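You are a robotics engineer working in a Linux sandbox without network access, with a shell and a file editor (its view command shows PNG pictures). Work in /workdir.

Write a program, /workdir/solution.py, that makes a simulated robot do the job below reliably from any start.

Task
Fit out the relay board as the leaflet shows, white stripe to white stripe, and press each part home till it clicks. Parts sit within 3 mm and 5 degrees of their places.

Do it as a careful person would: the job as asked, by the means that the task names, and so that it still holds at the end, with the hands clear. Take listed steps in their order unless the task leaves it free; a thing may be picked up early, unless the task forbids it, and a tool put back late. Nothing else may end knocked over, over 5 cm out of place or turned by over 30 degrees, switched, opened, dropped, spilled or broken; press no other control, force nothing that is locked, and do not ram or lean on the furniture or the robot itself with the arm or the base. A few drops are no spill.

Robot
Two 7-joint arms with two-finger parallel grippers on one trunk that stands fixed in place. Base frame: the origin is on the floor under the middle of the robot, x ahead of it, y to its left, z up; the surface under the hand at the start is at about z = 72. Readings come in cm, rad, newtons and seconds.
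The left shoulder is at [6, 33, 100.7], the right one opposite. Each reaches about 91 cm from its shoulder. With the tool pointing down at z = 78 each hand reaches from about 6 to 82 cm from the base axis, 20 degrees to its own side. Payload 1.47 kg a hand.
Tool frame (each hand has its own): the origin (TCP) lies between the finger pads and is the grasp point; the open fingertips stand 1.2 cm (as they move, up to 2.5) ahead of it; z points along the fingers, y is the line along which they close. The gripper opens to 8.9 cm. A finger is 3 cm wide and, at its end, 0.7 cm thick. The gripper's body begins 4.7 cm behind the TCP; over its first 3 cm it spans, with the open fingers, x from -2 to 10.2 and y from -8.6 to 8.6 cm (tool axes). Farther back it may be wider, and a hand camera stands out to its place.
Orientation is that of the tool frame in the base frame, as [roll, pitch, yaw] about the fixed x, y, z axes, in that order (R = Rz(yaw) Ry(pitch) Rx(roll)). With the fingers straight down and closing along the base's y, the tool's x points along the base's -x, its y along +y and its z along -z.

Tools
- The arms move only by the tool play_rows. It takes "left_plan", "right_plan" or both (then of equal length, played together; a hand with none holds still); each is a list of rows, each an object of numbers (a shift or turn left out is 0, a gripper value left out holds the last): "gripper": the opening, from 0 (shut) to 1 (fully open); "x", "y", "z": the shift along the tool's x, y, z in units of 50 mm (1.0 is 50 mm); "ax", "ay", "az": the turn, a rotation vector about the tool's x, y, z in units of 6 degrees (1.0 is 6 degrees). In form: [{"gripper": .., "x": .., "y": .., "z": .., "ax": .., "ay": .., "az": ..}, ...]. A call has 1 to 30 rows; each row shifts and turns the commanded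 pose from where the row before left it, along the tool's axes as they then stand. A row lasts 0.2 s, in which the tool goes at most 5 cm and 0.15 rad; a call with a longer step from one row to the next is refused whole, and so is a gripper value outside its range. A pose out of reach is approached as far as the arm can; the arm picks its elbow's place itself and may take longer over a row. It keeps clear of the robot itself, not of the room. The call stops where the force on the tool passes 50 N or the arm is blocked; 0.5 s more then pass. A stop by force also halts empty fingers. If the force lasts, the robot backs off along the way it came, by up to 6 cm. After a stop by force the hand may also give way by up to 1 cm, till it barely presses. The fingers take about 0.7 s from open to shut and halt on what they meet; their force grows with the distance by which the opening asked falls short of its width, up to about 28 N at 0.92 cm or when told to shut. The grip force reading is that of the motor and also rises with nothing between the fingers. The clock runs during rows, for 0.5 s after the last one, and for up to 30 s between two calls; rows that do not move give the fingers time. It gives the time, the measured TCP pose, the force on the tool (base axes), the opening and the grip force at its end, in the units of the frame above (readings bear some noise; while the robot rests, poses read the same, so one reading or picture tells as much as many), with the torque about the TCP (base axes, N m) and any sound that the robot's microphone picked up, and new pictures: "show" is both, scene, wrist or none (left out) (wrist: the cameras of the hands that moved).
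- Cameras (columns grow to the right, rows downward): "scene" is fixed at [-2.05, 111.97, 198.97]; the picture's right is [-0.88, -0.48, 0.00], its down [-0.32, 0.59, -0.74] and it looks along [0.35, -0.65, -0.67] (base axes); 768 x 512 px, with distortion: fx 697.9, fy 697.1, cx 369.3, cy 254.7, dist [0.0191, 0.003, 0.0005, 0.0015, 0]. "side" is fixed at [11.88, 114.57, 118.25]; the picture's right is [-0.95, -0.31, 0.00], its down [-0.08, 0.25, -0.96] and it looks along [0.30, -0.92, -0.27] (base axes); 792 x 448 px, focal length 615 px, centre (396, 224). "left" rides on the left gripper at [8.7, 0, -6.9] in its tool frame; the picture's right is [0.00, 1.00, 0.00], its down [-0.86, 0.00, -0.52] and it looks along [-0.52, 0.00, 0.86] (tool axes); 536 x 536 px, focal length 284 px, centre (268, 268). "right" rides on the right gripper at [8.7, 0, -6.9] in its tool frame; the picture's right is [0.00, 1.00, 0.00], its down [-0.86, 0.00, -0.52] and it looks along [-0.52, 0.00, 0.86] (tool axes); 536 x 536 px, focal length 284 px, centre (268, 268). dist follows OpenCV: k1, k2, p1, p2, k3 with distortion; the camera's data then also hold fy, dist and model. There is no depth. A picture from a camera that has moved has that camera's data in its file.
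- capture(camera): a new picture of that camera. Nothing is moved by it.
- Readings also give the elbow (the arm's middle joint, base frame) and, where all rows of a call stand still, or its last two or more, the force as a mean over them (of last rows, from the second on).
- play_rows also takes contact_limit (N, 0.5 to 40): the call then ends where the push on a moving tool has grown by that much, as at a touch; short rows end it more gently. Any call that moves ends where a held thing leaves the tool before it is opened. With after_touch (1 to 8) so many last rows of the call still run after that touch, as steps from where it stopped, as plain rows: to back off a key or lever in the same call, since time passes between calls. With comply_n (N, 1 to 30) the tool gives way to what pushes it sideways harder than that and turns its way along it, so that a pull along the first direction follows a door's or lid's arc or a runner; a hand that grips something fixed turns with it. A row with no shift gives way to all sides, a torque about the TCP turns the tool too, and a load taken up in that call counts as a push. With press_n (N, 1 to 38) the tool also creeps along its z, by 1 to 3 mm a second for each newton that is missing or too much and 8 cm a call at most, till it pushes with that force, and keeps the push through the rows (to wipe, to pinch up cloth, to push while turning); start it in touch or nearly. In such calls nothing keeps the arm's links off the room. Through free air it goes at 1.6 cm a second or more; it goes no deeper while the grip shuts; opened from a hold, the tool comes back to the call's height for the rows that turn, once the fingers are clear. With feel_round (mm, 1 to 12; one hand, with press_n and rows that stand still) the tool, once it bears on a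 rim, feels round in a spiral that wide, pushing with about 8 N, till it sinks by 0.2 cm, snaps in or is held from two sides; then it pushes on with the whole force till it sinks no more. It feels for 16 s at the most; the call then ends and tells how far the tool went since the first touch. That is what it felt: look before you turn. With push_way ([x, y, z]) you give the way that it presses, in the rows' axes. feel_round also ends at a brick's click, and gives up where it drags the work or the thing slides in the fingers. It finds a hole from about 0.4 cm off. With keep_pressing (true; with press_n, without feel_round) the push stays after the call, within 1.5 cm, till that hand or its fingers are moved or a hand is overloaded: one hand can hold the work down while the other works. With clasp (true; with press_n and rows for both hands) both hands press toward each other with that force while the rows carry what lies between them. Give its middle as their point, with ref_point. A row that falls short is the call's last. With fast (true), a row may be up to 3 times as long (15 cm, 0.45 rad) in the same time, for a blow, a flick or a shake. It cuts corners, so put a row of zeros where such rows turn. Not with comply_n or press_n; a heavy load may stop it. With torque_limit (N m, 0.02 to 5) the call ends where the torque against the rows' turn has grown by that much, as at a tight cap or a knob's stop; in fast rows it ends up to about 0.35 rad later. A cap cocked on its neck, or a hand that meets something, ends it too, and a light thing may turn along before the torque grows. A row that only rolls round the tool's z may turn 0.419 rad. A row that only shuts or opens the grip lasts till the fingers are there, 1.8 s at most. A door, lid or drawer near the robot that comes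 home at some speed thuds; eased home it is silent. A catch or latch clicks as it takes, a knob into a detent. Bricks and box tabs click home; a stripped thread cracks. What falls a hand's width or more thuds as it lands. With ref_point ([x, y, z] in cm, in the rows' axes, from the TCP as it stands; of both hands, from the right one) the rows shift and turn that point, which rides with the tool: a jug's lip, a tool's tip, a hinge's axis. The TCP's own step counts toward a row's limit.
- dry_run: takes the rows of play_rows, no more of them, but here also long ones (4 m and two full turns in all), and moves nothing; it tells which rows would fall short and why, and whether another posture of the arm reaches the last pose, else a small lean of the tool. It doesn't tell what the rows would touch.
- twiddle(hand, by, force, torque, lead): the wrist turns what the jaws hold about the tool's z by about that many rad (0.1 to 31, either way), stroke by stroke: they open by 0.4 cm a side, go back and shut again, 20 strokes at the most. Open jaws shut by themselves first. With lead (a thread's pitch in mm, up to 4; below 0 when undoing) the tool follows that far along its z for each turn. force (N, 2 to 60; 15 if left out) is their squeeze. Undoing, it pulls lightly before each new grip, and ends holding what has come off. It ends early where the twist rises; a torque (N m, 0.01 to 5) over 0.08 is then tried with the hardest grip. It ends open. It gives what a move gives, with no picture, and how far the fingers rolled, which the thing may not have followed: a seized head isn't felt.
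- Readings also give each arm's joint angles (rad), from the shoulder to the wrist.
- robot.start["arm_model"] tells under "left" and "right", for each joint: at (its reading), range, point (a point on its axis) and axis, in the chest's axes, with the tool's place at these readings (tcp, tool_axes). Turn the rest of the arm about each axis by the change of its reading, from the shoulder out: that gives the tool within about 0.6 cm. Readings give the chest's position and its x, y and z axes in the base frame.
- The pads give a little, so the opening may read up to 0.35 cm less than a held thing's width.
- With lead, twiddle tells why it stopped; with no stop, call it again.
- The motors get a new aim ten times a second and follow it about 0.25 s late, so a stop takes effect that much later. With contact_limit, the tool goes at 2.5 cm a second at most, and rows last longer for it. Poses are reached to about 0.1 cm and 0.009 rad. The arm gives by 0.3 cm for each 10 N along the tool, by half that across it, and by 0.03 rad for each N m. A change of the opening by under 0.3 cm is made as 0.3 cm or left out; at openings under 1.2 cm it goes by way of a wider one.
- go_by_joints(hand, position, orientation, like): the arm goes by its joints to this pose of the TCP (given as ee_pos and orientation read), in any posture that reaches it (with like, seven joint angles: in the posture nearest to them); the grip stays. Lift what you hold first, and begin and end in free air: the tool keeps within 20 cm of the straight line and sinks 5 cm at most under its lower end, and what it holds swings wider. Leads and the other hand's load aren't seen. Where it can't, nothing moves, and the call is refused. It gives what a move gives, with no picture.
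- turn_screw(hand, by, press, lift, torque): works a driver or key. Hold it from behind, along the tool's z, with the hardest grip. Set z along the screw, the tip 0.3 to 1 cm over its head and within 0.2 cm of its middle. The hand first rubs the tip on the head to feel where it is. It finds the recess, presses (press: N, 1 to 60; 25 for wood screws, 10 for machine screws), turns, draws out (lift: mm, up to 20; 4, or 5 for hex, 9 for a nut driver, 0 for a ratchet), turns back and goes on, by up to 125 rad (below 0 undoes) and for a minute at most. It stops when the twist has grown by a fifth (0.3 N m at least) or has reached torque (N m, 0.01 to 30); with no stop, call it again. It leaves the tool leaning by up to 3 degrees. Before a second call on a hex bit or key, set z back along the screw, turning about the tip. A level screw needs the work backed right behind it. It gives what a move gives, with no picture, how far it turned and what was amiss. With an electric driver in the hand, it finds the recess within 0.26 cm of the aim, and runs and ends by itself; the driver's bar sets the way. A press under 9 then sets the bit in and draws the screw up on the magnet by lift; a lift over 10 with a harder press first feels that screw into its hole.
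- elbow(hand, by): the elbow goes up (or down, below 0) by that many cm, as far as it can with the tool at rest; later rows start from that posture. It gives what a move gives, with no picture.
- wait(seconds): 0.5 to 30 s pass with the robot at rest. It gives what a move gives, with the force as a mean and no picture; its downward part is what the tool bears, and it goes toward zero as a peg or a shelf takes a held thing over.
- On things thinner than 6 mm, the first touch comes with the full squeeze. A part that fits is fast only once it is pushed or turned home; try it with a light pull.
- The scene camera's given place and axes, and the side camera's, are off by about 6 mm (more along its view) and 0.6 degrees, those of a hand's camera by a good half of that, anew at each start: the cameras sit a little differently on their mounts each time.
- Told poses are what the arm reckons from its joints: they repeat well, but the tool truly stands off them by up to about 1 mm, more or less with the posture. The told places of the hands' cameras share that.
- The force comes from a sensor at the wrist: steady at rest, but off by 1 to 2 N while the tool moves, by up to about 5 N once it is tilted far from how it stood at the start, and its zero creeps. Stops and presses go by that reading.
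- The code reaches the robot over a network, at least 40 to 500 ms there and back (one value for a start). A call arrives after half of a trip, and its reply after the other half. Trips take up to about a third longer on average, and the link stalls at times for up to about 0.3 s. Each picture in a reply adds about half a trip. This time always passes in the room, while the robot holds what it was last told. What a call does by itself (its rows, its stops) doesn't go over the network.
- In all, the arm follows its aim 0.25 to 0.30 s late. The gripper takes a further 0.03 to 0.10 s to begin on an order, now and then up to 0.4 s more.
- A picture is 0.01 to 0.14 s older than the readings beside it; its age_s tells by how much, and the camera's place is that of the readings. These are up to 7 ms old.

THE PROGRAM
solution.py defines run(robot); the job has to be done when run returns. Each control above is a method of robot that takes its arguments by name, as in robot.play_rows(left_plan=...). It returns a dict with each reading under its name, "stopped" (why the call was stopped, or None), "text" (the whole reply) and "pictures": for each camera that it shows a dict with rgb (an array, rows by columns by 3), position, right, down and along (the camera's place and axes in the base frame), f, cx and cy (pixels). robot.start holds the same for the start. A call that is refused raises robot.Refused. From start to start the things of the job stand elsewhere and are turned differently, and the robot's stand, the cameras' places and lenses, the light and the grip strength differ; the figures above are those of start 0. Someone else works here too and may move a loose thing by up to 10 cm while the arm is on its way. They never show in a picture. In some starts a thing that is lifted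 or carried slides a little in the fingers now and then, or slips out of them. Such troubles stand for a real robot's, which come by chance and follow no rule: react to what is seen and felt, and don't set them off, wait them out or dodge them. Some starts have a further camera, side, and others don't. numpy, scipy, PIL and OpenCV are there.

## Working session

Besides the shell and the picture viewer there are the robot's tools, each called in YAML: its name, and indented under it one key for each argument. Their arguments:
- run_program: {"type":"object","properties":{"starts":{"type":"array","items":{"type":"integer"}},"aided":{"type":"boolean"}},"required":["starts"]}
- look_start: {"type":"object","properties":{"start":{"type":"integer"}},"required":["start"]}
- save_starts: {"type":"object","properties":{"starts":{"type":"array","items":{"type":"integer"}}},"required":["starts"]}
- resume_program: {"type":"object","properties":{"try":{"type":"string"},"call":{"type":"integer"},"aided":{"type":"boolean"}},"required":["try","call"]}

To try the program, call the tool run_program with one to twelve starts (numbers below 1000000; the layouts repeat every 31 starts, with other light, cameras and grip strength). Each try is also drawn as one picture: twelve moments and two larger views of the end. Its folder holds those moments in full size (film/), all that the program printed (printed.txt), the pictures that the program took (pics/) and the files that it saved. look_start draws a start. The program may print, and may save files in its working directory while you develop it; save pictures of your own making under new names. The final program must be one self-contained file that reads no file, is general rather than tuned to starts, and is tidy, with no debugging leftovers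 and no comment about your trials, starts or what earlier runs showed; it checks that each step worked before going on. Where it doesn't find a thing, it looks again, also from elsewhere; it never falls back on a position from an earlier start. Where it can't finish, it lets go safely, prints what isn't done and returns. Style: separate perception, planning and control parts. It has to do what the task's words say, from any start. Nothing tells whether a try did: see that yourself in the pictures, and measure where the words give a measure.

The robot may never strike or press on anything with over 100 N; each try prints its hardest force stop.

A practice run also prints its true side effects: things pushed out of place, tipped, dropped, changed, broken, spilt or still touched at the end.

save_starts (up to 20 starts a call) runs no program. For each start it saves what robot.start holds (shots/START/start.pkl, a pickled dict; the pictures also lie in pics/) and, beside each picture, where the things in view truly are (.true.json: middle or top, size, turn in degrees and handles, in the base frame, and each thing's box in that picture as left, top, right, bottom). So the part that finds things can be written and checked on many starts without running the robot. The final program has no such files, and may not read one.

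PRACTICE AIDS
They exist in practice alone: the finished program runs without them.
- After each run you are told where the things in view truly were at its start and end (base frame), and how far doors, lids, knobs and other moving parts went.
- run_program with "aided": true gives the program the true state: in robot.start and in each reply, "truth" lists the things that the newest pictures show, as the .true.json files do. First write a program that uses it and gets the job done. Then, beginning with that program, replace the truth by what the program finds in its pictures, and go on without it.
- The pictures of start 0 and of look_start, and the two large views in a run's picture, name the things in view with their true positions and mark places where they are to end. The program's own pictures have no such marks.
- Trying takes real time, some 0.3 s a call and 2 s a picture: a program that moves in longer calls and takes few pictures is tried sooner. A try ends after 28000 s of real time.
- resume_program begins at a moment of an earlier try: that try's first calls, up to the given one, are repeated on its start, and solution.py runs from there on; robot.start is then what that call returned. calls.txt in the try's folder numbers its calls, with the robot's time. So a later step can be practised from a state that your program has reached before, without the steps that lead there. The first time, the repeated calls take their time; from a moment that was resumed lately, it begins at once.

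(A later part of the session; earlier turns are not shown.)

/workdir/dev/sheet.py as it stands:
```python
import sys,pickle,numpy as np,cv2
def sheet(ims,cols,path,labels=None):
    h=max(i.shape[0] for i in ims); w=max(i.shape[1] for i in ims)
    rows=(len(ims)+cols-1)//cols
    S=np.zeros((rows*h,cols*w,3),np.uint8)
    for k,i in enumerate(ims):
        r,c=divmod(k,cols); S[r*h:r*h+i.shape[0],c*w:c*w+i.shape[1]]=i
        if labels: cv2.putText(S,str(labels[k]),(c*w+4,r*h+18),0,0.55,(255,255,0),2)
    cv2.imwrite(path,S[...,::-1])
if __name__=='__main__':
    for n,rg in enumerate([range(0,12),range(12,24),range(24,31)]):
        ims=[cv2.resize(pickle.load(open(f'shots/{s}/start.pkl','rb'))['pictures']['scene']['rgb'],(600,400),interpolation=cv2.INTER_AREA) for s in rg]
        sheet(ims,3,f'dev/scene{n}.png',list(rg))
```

View /workdir/dev/scene0.png

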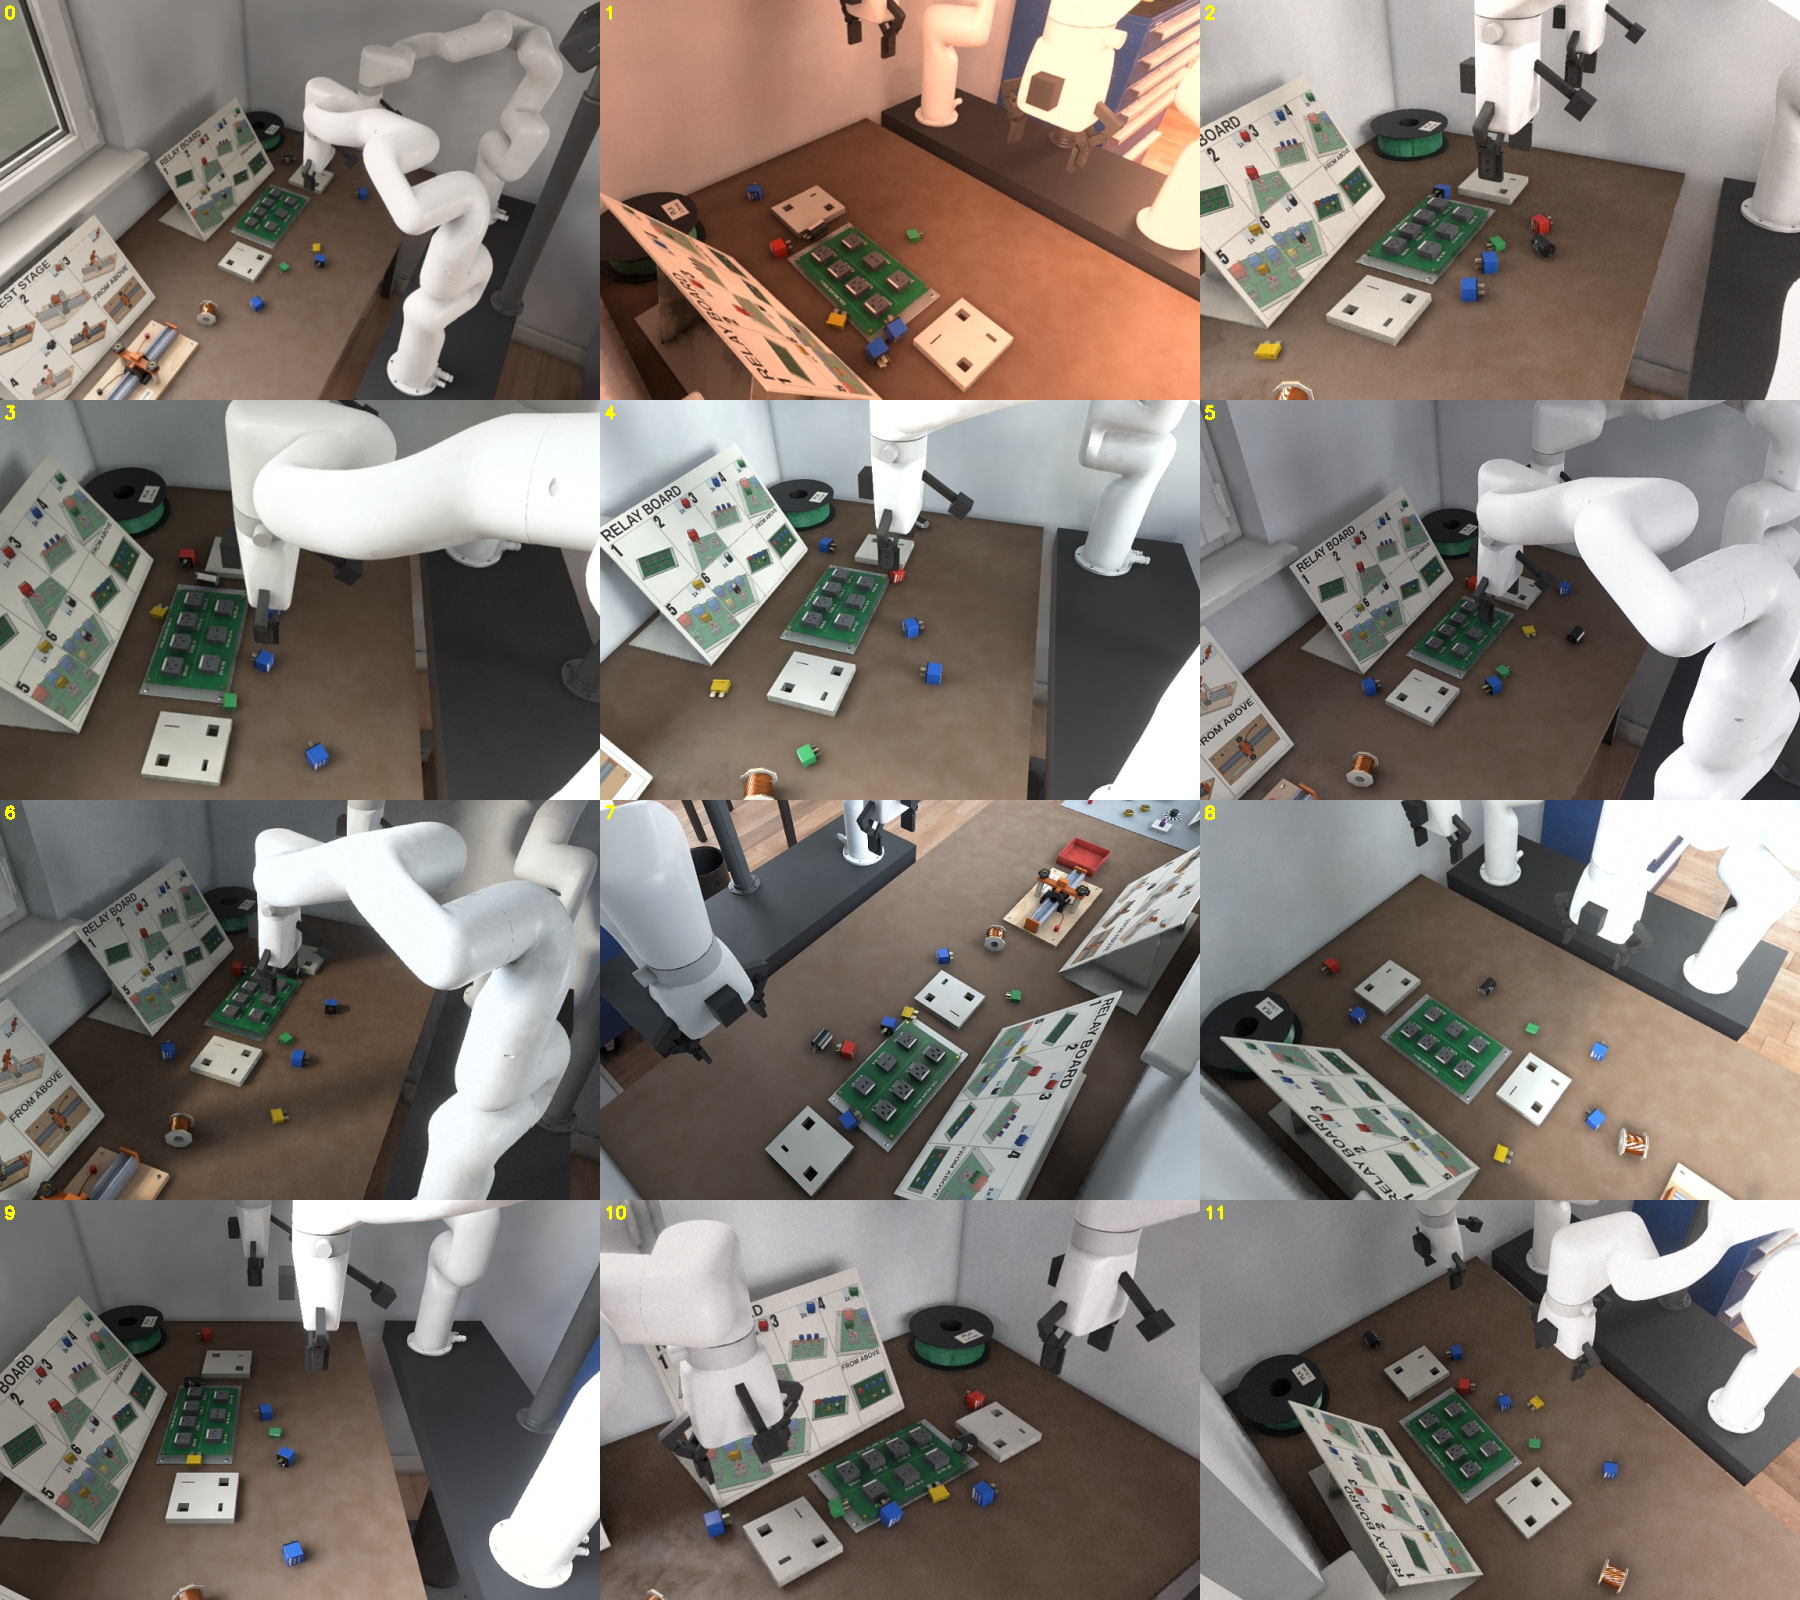

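```bash
cd /workdir; cat > dev/base.py <<'E'
import numpy as np, pickle, os, sys, time
from scipy.spatial.transform import Rotation as Rot
DOWN=np.diag([-1.,1.,-1.])
def Rz(a): return Rot.from_euler('z',a,degrees=True).as_matrix()
def Ry(a): return Rot.from_euler('y',a,degrees=True).as_matrix()
def Rx(a): return Rot.from_euler('x',a,degrees=True).as_matrix()
class Bot:
    def __init__(s,robot):
        s.r=robot; s.last=robot.start; s.log=[]
    def pose(s,h):
        return np.array(s.last[h+'_ee_pos'],float),Rot.from_euler('xyz',s.last[h+'_orientation']).as_matrix()
    def rows(s,h,p1,R1,step=4.0,turn=0.14,grip=None):
        p0,R0=s.pose(h); p1=np.array(p1,float)
        rv=Rot.from_matrix(R0.T@R1).as_rotvec()
        n=int(max(1,np.ceil(np.linalg.norm(p1-p0)/step),np.ceil(np.linalg.norm(rv)/turn)))
        out=[]
        for i in range(n):
            R=R0@Rot.from_rotvec(rv*i/n).as_matrix()
            d=R.T@(p1-p0)/n/5; a=rv/n/np.radians(6)
            row=dict(x=float(d[0]),y=float(d[1]),z=float(d[2]),ax=float(a[0]),ay=float(a[1]),az=float(a[2]))
            if grip is not None: row['gripper']=float(grip)
            out.append(row)
        return out
    def play(s,h,rows,**kw):
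        for i in range(0,len(rows),30):
            s.last=s.r.play_rows(**{h+'_plan':rows[i:i+30]},**kw)
            if s.last['stopped']: print('STOP',s.last['stopped']); break
        return s.last
    def go(s,h,p,R,step=4.0,grip=None,**kw):
        s.play(h,s.rows(h,p,R,step=step,grip=grip),**kw)
        q,Q=s.pose(h)
        print(h,'t',s.last['t'],'to',np.round(p,2),'err',np.round(q-p,2),'rot err',np.round(np.degrees(Rot.from_matrix(Q@R.T).as_rotvec()),2),'F',s.last[h+'_contact_force'],'w',s.last[h+'_width'],'q',s.last[h+'_joint angles'])
        return s.last
    def grip(s,h,g):
        s.play(h,[dict(gripper=g)]); print('grip',g,s.last[h+'_width'],s.last[h+'_gripper_force'])
    def shot(s,c,tag=''):
        r=s.r.capture(camera=c); s.log.append((tag,c,r)); return r
    def save(s): pickle.dump(s.log,open('log.pkl','wb'))
E
cat dev/base.py > solution.py; cat >> solution.py <<'E'
def run(robot):
    print(os.getcwd(), os.path.exists('/workdir/dev'), os.cpu_count(), sys.version)
    print([a for a in dir(robot) if not a.startswith('_')])
    print(robot.start.get('truth'))
    b=Bot(robot)
    b.go('right',[40,-40,100],DOWN)
    b.go('left',[56,2,100],Ry(-30)@DOWN); r=b.shot('left','leaf'); print(r['text']); print(r.keys())
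    b.go('left',[68,12,98],Ry(-32)@DOWN); b.shot('left','leaf')
    b.go('left',[68,2,98],Ry(-32)@DOWN); b.shot('left','leaf')
    b.go('left',[68,-8,98],Ry(-32)@DOWN); b.shot('left','leaf')
    b.go('left',[68,-8,88],Ry(-32)@DOWN); b.shot('left','leaf')
    b.go('left',[68,2,88],Ry(-32)@DOWN); b.shot('left','leaf')
    b.go('left',[68,12,88],Ry(-32)@DOWN); b.shot('left','leaf')
    b.go('left',[58,-2,86],DOWN); b.shot('left','board')
    b.go('left',[60,-2,85],Ry(31)@DOWN); b.shot('left','board')
    b.go('left',[62,-2,79],DOWN); b.shot('left','board')
    b.go('left',[62,20.5,79],DOWN); b.shot('left','holder')
    b.go('left',[60,20.5,80],Ry(31)@DOWN); b.shot('left','holder')
    b.go('left',[51.6,17.5,78],DOWN); b.shot('left','term')
    b.go('left',[45,8,78],DOWN); b.shot('left','relay')
    b.go('left',[51,32,78],DOWN); b.shot('left','relay')
    b.go('left',[45,32,95],DOWN)
    b.go('right',[63,-24.5,80],DOWN); b.shot('right','holder')
    b.go('right',[73,-30,80],DOWN); b.shot('right','cap')
    b.go('right',[63,-36,79],DOWN); b.shot('right','red')
    b.go('right',[44,-24,79],DOWN); b.shot('right','blue')
    print(b.last['text'])
    b.save()
E
```

```text
(no output)
```

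run_program:
  starts: [0]
  aided: true

```text
start 0: the program ran to its end; ended at 53 s after 40 calls; force stops 0; side effects: none; picture: runs/004_start0/film.png
truly, at the start (base frame, cm): red relay middle [63.4, -36.6, 73.4], turned -24.0 degrees; blue relay middle [51.3, 32.4, 73.4], turned 69.0 degrees; blue relay middle [42.6, 10.5, 73.4], turned -76.0 degrees; blue relay middle [43.8, -24.5, 73.4], turned -148.0 degrees; terminal block middle [51.6, 17.5, 72.7], turned -21.0 degrees; yellow fuse middle [46.9, 5.2, 72.5], turned -64.0 degrees; large capacitor middle [75.1, -30.3, 73.5], turned -149.0 degrees; right parts holder middle [63.0, -24.5, 72.8], turned -90.0 degrees; left parts holder middle [63.0, 20.5, 72.8], turned -90.0 degrees
truly, at the end (base frame, cm): red relay middle [63.4, -36.6, 73.4], turned -24.0 degrees; blue relay middle [51.3, 32.4, 73.4], turned 69.0 degrees; blue relay middle [42.6, 10.5, 73.4], turned -76.0 degrees; blue relay middle [43.8, -24.5, 73.4], turned -148.0 degrees; terminal block middle [51.6, 17.5, 72.7], turned -21.0 degrees; yellow fuse middle [46.9, 5.2, 72.5], turned -64.0 degrees; large capacitor middle [71.5, -34.1, 73.5], turned 129.0 degrees; right parts holder middle [63.0, -24.5, 72.8], turned -90.0 degrees; new coil middle [61.5, 42.5, 74.5], turned -65.0 degrees; filament spool middle [92.5, -37.5, 75.2], turned -90.0 degrees; left parts holder middle [63.0, 20.5, 72.8], turned -90.0 degrees; star knob middle [61.2, 65.0, 80.3], turned -90.0 degrees; leaflet middle [87.8, -2.3, 85.3], turned -92.0 degrees; coil clamp middle [66.5, 65.0, 79.9], turned -90.0 degrees; burnt coil middle [66.5, 65.0, 76.1], turned -90.0 degrees; star knob middle [71.8, 65.0, 80.3], turned -90.0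 degrees
 q [0.042, 0.977, 0.253, 1.063, -0.084, 1.646, -2.882]
left t 35.2 to [51.6 17.5 78. ] err [0.03 0.16 0.01] rot err [ 0.09 -0.   -0.09] F [-0.2, 0.1, -0.1] w 8.88 q [0.038, 0.358, 0.286, 2.194, -0.176, 0.613, -2.691]
left t 37.4 to [45  8 78] err [-0.05  0.03  0.01] rot err [ 0.21 -0.   -0.09] F [0.0, -0.1, 0.1] w 8.88 q [0.208, 0.318, 0.358, 2.265, -0.202, 0.59, -2.424]
left t 40.4 to [51 32 78] err [ 0.02 -0.09 -0.13] rot err [-0.21  0.11 -0.21] F [0.4, 0.1, 0.1] w 8.88 q [-0.183, 0.272, 0.202, 2.318, -0.096, 0.56, -3.053]
left t 43.6 to [45 32 95] err [-0.01  0.04  0.13] rot err [-0.09 -0.17  0.03] F [0.1, 0.0, -0.1] w 8.88 q [-2.058, 0.456, 2.185, 2.334, -0.412, 1.115, -2.777]
right t 46.1 to [ 63.  -24.5  80. ] err [ 0.05 -0.06 -0.07] rot err [-0.09  0.17 -0.03] F [0.0, -0.1, -0.2] w 8.88 q [0.248, 0.564, -0.113, 1.772, 0.082, 0.813, -3.047]
right t 48.3 to [ 73 -30  80] err [0.06 0.05 0.1 ] rot err [ 0.09 -0.17  0.21] F [0.1, 0.2, 0.2] w 8.88 q [0.005, 0.881, 0.065, 1.218, -0.056, 1.04, -3.072]
STOP stopped in row 3 (right hand): the arm was blocked (forearm on something outside); the commanded pose is now the measured one
right t 50.6 to [ 63 -36  79] err [ 0.77  0.87 -0.09] rot err [-0.02 -0.17  0.03] F [-0.2, -0.2, 0.2] w 8.88 q [-0.244, 0.593, 0.236, 1.775, -0.185, 0.791, -3.06]
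STOP stopped in row 2 (right hand): the arm was blocked; the commanded pose is now the measured one
right t 52.5 to [ 44 -24  79] err [ 19.08 -10.9   -0.09] rot err [-0.09 -0.29 -0.21] F [-0.2, 0.0, 0.2] w 8.88 q [-0.251, 0.574, 0.244, 1.81, -0.19, 0.775, -3.046]
t: 52.5
left_ee_pos: [45.0, 31.96, 95.04]
left_orientation: [-3.142, 0.0, 3.141]
left_contact_force: [0.1, 0.0, 0.1]
left_ft_torque: [0.0, 0.02, 0.0]
left_width: 8.88
left_gripper_force: 0.1
left_joint angles: [-2.053, 0.45, 2.18, 2.332, -0.41, 1.115, -2.775]
left_elbow: [5.21, 43.9, 128.38]
right_ee_pos: [63.08, -34.9, 78.91]
right_orientation: [-3.14, 0.005, 3.138]
right_contact_force: [-0.2, 0.0, 0.2]
right_ft_torque: [0.01, -0.03, 0.0]
right_width: 8.88
right_gripper_force: 0.1
right_joint angles: [-0.251, 0.574, 0.244, 1.81, -0.19, 0.775, -3.046]
right_elbow: [25.9, -36.83, 122.5]
right joints allow a turn about the tool's z of: [6.283, -0.524]
the right forearm leant on something, up to 22 N
chest position: [0.01, 0.01, 100.72]
chest axes: [[1.0, 0.0, 0.0], [0.0, 1.0, -0.0002], [0.0, 0.0002, 1.0]]
stops so far: 3
stopped in row 2 (right hand): the arm was blocked; the commanded pose is now the measured one
```

```bash
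cd /workdir; ls -R runs/004_start0 | head -70; head -c 6000 runs/004_start0/printed.txt; cat runs/004_start0/calls.txt | tail -12
```

```text
runs/004_start0:
calls.txt
film
film.png
log.pkl
pics
printed.txt
solution.py

runs/004_start0/film:
00_0s.png
01_5s.png
02_11s.png
03_16s.png
04_21s.png
05_26s.png
06_26s.png
07_33s.png
08_38s.png
09_44s.png
10_49s.png
11_53s.png

runs/004_start0/pics:
000_left.json
000_left.png
000_right.json
000_right.png
000_scene.json
000_scene.png
000_side.json
000_side.png
003_left.json
003_left.png
006_left.json
006_left.png
008_left.json
008_left.png
011_left.json
011_left.png
013_left.json
013_left.png
016_left.json
016_left.png
018_left.json
018_left.png
021_left.json
021_left.png
023_left.json
023_left.png
026_left.json
026_left.png
028_left.json
028_left.png
031_left.json
031_left.png
033_left.json
033_left.png
035_left.json
035_left.png
038_left.json
038_left.png
042_right.json
042_right.png
044_right.json
044_right.png
047_right.json
047_right.png
049_right.json
049_right.png
/workdir/runs/004_start0 True 2 3.13.15 (main, Aug  5 2026, 12:25:43) [GCC 15.3.0]
['Refused', 'start']
[{'name': 'red relay', 'centre': [63.4, -36.6, 73.4], 'size': [2.8, 2.8, 3.8], 'yaw': -24.0, 'tilt': 90, 'foot_top_z': [72.0, 74.8]}, {'name': 'blue relay', 'centre': [51.3, 32.4, 73.4], 'size': [2.8, 2.8, 3.8], 'yaw': 69.0, 'tilt': 90, 'foot_top_z': [72.0, 74.8]}, {'name': 'blue relay', 'centre': [42.6, 10.5, 73.4], 'size': [2.8, 2.8, 3.8], 'yaw': -76.0, 'tilt': 90, 'foot_top_z': [72.0, 74.8]}, {'name': 'blue relay', 'centre': [43.8, -24.5, 73.4], 'size': [2.8, 2.8, 3.8], 'yaw': -148.0, 'tilt': 90, 'foot_top_z': [72.0, 74.8]}, {'name': 'terminal block', 'centre': [51.6, 17.5, 72.7], 'size': [2.6, 1.5, 3.2], 'yaw': -21.0, 'tilt': 90, 'foot_top_z': [72.0, 73.5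]}, {'name': 'yellow fuse', 'centre': [46.9, 5.2, 72.5], 'size': [3.0, 1.2, 3.3], 'yaw': -64.0, 'tilt': 86, 'foot_top_z': [71.8, 73.2]}, {'name': 'large capacitor', 'centre': [75.1, -30.3, 73.5], 'size': [3.0, 3.0, 5.1], 'yaw': -149.0, 'tilt': 90, 'foot_top_z': [72.0, 75.0]}, {'name': 'right parts holder', 'centre': [63.0, -24.5, 72.8], 'size': [11.0, 12.5, 1.6], 'yaw': -90.0, 'tilt': 0, 'foot_top_z': [72.0, 73.6]}, {'name': 'left parts holder', 'centre': [63.0, 20.5, 72.8], 'size': [11.0, 12.5, 1.6], 'yaw': -90.0, 'tilt': 0, 'foot_top_z': [72.0, 73.6]}]
STOP stopped in row 3 (right hand): the arm was blocked; the commanded pose is now the measured one
right t 1.2 to [ 40 -40 100] err [ 4.64 10.66 -2.05] rot err [-0.09  0.11  0.09] F [0.1, -0.2, -0.2] w 8.88 q [0.586, -0.312, -0.449, 2.29, -0.147, 1.14, -2.923]
left t 3.0 to [ 56   2 100] err [ 0.05 -0.06 -0.01] rot err [-0.08  0.09 -0.14] F [-0.8, 0.6, 0.3] w 8.88 q [0.518, 0.11, 0.119, 1.972, -0.503, 0.688, -2.176]
taken
dict_keys(['stopped', 'text', 'taken', 'truth', 'pictures'])
left t 5.3 to [68 12 98] err [-0.04  0.09  0.07] rot err [ 0.08 -0.09  0.03] F [0.1, 0.2, -0.1] w 8.88 q [0.318, 0.293, 0.045, 1.831, -0.414, 0.524, -2.475]
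left t 7.6 to [68  2 98] err [-0.07 -0.03  0.02] rot err [ 0.17 -0.2   0.14] F [-0.8, 0.1, -0.1] w 8.88 q [0.469, 0.442, 0.065, 1.602, -0.499, 0.661, -2.29]
left t 10.6 to [68 -8 98] err [0.1  0.03 0.14] rot err [-0.17  0.2  -0.13] F [-0.3, 0.3, 0.3] w 8.88 q [0.602, 0.665, 0.087, 1.239, -0.518, 0.846, -2.211]
left t 13.6 to [68 -8 88] err [ 0.01 -0.01 -0.08] rot err [-0.17  0.2  -0.13] F [-0.2, 0.2, 0.2] w 8.88 q [0.642, 0.763, 0.003, 1.361, -0.565, 0.634, -2.101]
left t 15.9 to [68  2 88] err [-0.06  0.07 -0.03] rot err [ 0.08 -0.2   0.25] F [-0.4, 0.5, 0.0] w 8.88 q [0.511, 0.571, -0.016, 1.691, -0.614, 0.45, -2.138]
left t 18.3 to [68 12 88] err [-0.03 -0.15  0.09] rot err [-0.17  0.09 -0.02] F [-0.5, 0.0, 0.0] w 8.88 q [0.323, 0.449, 0.009, 1.899, -0.599, 0.312, -2.283]
left t 21.0 to [58 -2 86] err [-0.06  0.01 -0.17] rot err [ 0.09 -0.11 -0.09] F [-0.1, -0.1, -0.3] w 8.88 q [0.394, 0.651, 0.267, 1.466, -0.188, 1.051, -2.44]
left t 23.7 to [60 -2 85] err [-0.6   0.04  0.23] rot err [  0.19 -10.32  -0.06] F [0.3, -0.9, -0.4] w 8.88 q [0.445, 1.236, 0.298, 0.426, -0.089, 1.805, -2.559]
left t 26.0 to [62 -2 79] err [ 0.01 -0.03  0.03] rot err [-0.09 -0.    0.09] F [0.0, -0.2, -0.1] w 8.88 q [0.391, 0.871, 0.25, 1.292, -0.223, 1.005, -2.466]
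left t 29.6 to [62.  20.5 79. ] err [-0.07  0.01  0.05] rot err [ 0.21  0.17 -0.03] F [0.3, -0.2, 0.3] w 8.88 q [0.019, 0.579, 0.227, 1.789, -0.178, 0.796, -2.805]
left t 32.8 to [60.  20.5 80. ] err [-0.02  0.06  0.02] rot err [-0.18 -0.12  0.25] F [0.6, -0.5, -0.1] w 8.88 q [0.042, 0.977, 0.253, 1.063, -0.084, 1.646, -2.882]
left t 35.2 to [51.6 17.5 78. ] err [0.03 0.16 0.01] rot err [ 0.09 -0.   -0.09] F [-0.2, 0.1, -0.1] w 8.88 q [0.038, 0.358, 0.286, 2.194, -0.176, 0.613, -2.691]
left t 37.4 to [45  8 78] err [-0.05  0.03  0.01] rot err [ 0.21 -0.   -0.09] F [0.0, -0.1, 0.1] w 8.88 q [0.208, 0.318, 0.358, 2.265, -0.202, 0.59, -2.424]
left t 40.4 to [51 32 78] err [ 0.02 -0.09 -0.13] rot err [-0.21  0.11 -0.21] F [0.4, 0.1, 0.1] w 8.88 q [-0.183, 0.272, 0.202, 2.318, -0.096, 0.56, -3.053]
left t 43.6 to [45 32 95] err [-0.01  0.04  0.13] rot err [-0.09 -0.17  0.03] F [0.1, 0.0, -0.1] w 8.88 q [-2.058, 0.456, 2.185, 2.334, -0.412, 1.115, -2.777]
right t 46.1 to [ 63.  -24.5  80. ] err [ 0.05 -0.06 -0.07] rot err [-0.09  0.17 -0.03] F [0.0, -0.1, -0.2] w 8.88 q [0.248, 0.564, -0.113, 1.772, 0.082, 0.813, -3.047]
right t 48.3 to [ 73 -30  80] err [0.06 0.05 0.1 ] rot err [ 0.09 -0.17  0.21] F [0.1, 0.2, 0.2] w 8.88 q [0.005, 0.881, 0.065, 1.218, -0.056, 1.04, -3.072]
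STOP stopped in row 3 (right hand): the arm was blocked (forearm on something outside); the commanded pose is now the measured one
right t 50.6 to [ 63 -36  79] err [ 0.77  0.87 -0.09] rot err [-0.02 -0.17  0.03] F [-0.2, -0.2, 0.2] w 8.88 q [-0.244, 0.593, 0.236, 1.775, -0.185, 0.791, -3.06]
STOP stopped in row 2 (right hand): the arm was blocked; the commanded pose is now the measured one
right t 52.5 to [ 44 -24  79] err [ 19.08 -10.9   -0.09] rot err [-0.09 -0.29 -0.21] F [-0.2, 0.0, 0.2] w 8.88 q [-0.251, 0.574, 0.244, 1.81, -0.19, 0.775, -3.046]
t: 52.5
left_ee_pos: [45.0, 31.96, 95.04]
left_orientation: [-3.142, 0.0, 3.141]
left_contact_force: [0.1, 0.0, 0.1]
left_ft_torque: [0.0, 0.02, 0.0]
left_width: 8.88
left_gripper_force: 0.1
left_joint angles: [-2.053, 0.45, 2.18, 2.332, -0.41, 1.115, -2.775]
left_elbow: [5.21, 43.9, 128.38]
right_ee_pos: [63.08, -34.9, 78.91]
right_orientation: [-3.14, 0.005, 3.138]
right_contact_force: [-0.2, 0.0, 0.2]
right_ft_torque: [0.01, -0.03, 0.0]
right_width: 8.88
right_gripper_force: 0.1
right_joint angles: [-0.251, 0.574, 0.244, 1.81, -0.19, 0.775, -3.046]
right_elbow: [25.9, -36.83, 122.5]
right joints allow a turn about the tool's z of: [6.283, -0.524]
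the right forearm leant on something, up to 22 N
chest position: [0.01, 0.01, 100.72]
chest axes: [[1.0, 0.0, 0.0], [0.0, 1.0, -0.0002], [0.0, 0.0002, 1.0]]
stops so far: 3
stopped in row 2 (right hand): the arm was blocked; the commanded pose is now t29 37.8 s capture
30 40.4 s play_rows
31 40.8 s capture
32 43.6 s play_rows
33 46.1 s play_rows
34 46.5 s capture
35 48.3 s play_rows
36 48.7 s capture
37 50.6 s play_rows
38 51.0 s capture
39 52.5 s play_rows
40 52.9 s capture
```

View /workdir/runs/004_start0/film.png

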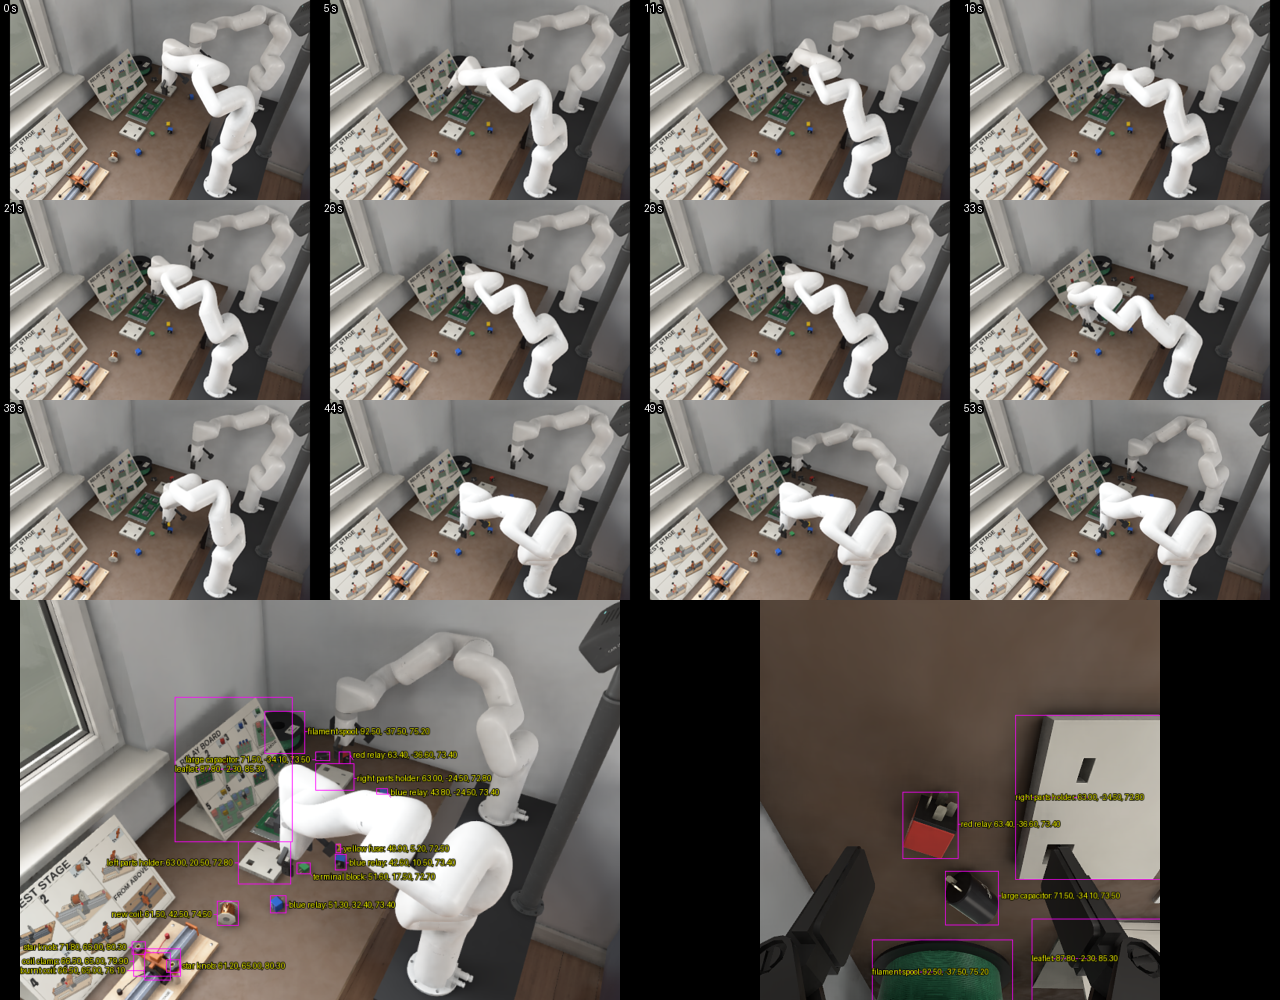

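```bash
cd /workdir; cat > dev/v.py <<'E'
import sys,cv2,numpy as np
sys.path.insert(0,'/workdir/dev')
from sheet import sheet
# usage: v.py out cols scale rot files...
out,cols,sc,rot=sys.argv[1],int(sys.argv[2]),float(sys.argv[3]),int(sys.argv[4])
ims=[];lab=[]
for f in sys.argv[5:]:
    crop=None
    if ':' in f:
        f,c=f.split(':'); crop=list(map(int,c.split(',')))
    i=cv2.imread(f)[...,::-1]
    if crop: i=i[crop[1]:crop[3],crop[0]:crop[2]]
    if rot: i=i[::-1,::-1]
    ims.append(cv2.resize(i,None,fx=sc,fy=sc,interpolation=cv2.INTER_CUBIC if sc>=1 else cv2.INTER_AREA)); lab.append(f.split('/')[-1][:-4])
sheet(ims,cols,out,lab)
E
P=runs/004_start0/pics; python dev/v.py dev/a.png 2 1.7 1 $P/003_left.png $P/008_left.png $P/013_left.png $P/018_left.png
```

```text
(no output)
```

View /workdir/dev/a.png

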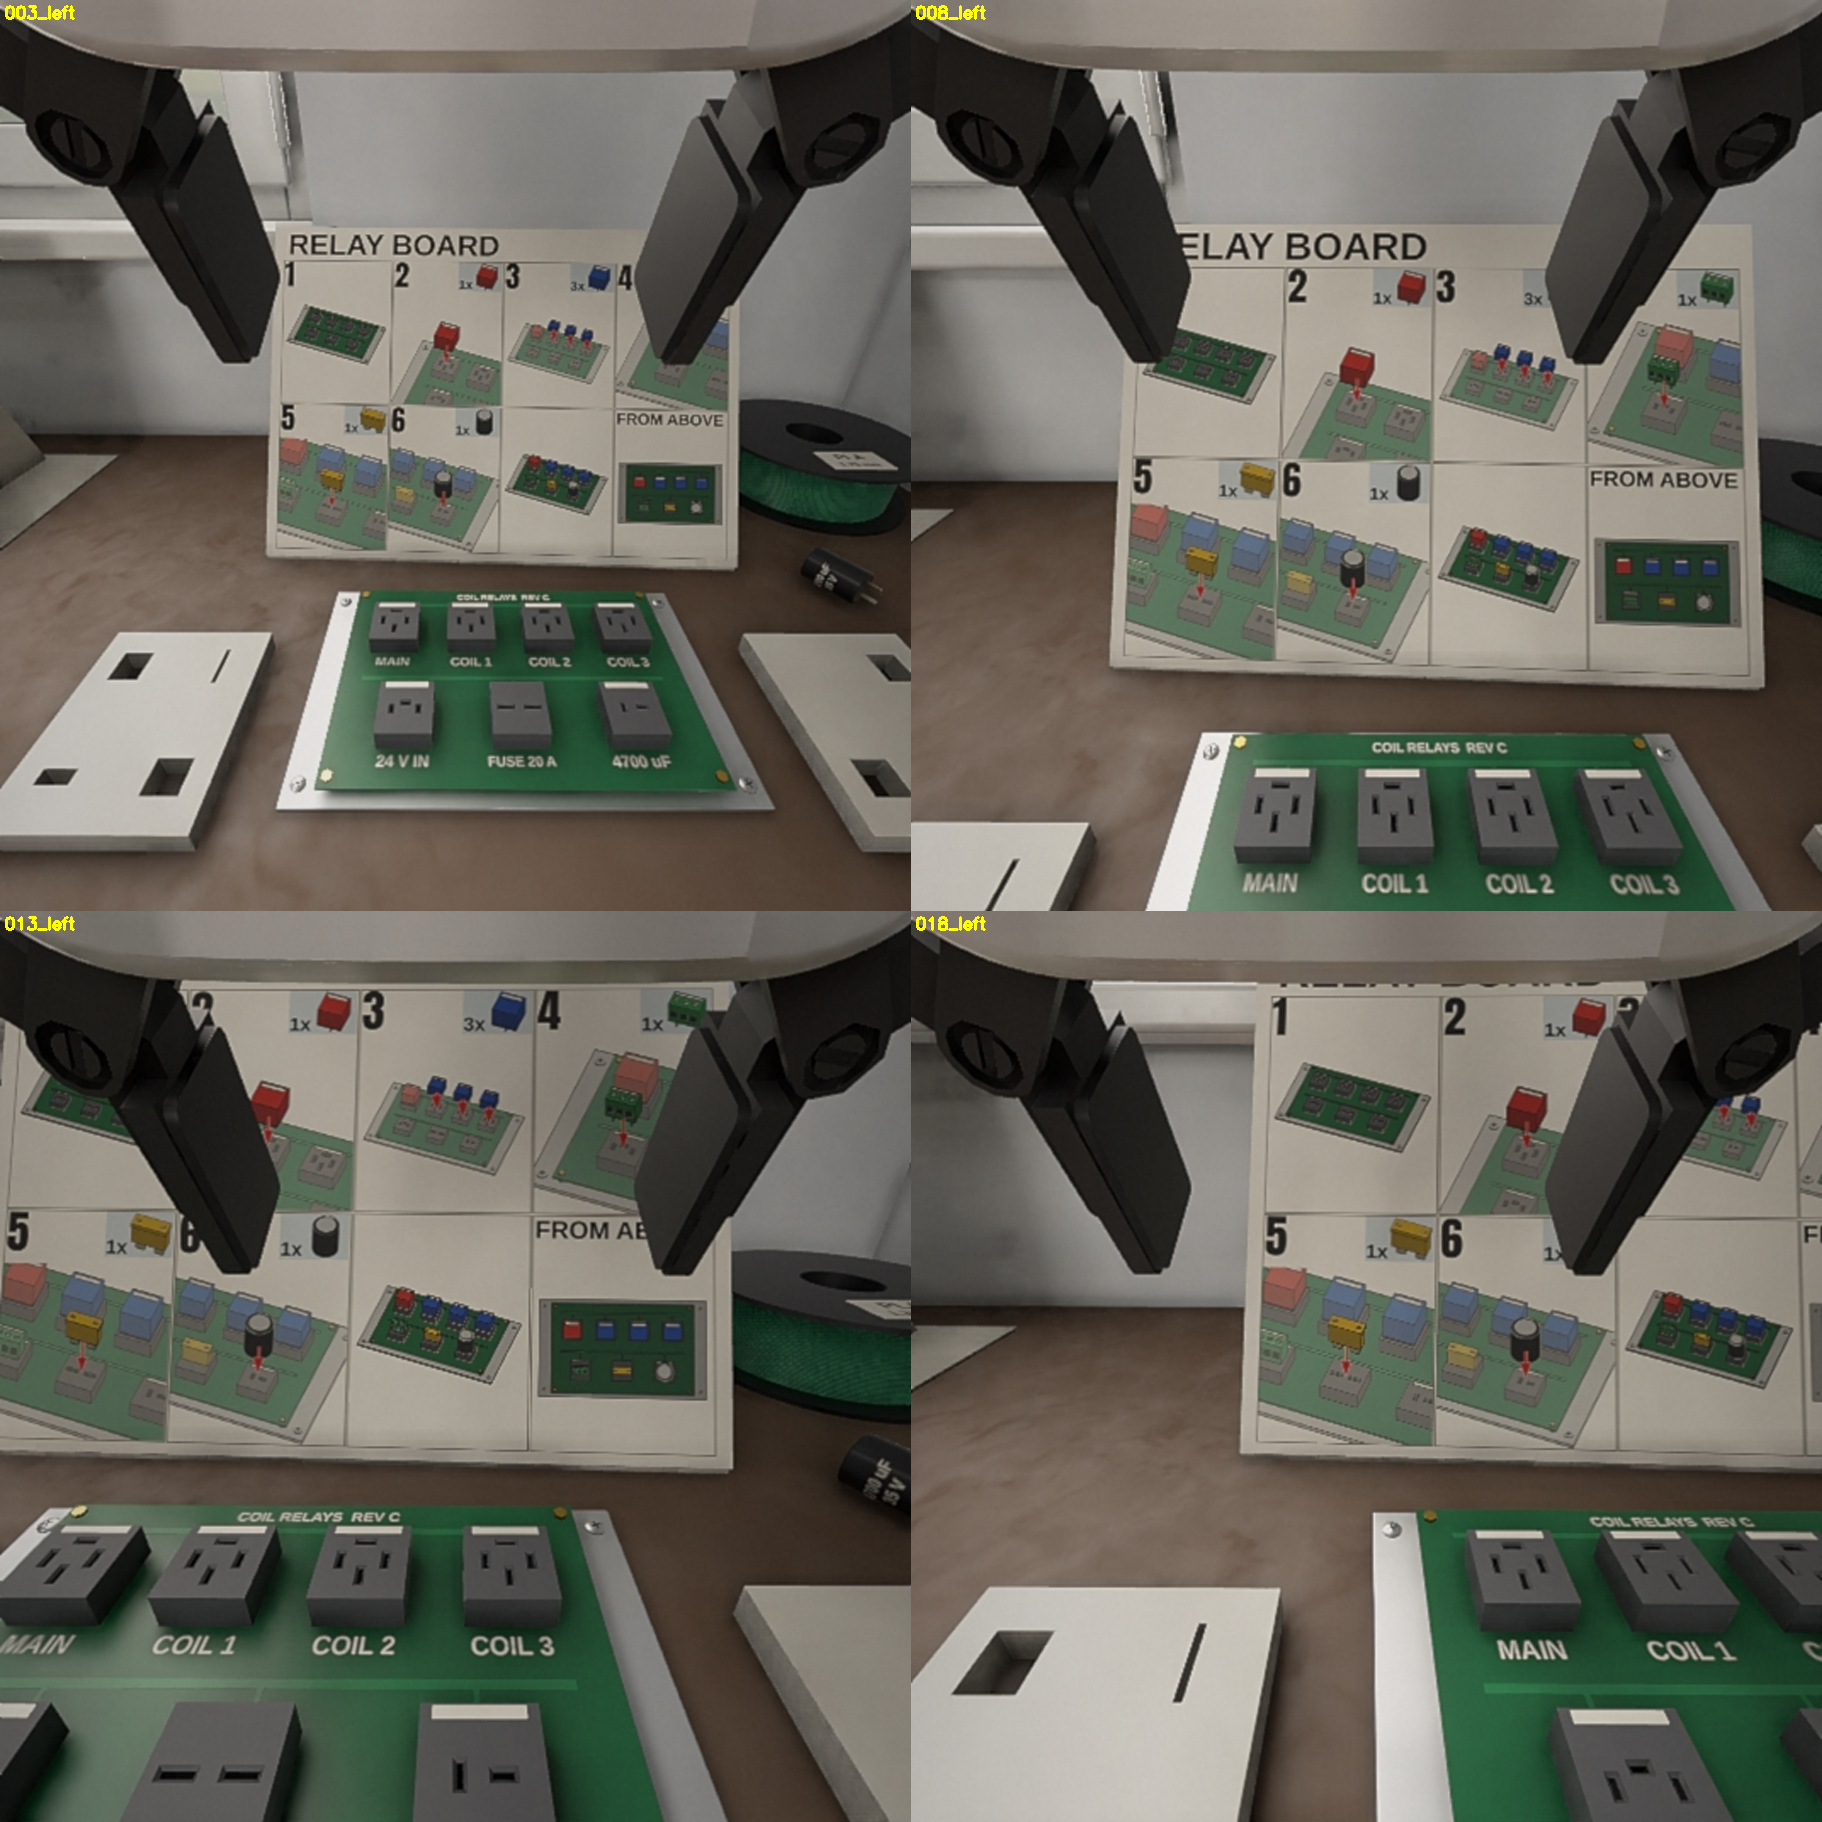

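```bash
cd /workdir; P=runs/004_start0/pics; python dev/v.py dev/a.png 3 1.15 1 $P/021_left.png $P/023_left.png $P/026_left.png $P/028_left.png $P/031_left.png $P/042_right.png; python dev/v.py dev/b.png 3 2.2 1 $P/033_left.png:130,150,400,420 $P/035_left.png:130,130,400,400 $P/038_left.png:130,150,400,420 $P/044_right.png:60,100,330,370 $P/047_right.png:130,200,400,470 $P/003_left.png:0,130,270,400
```

```text
(no output)
```

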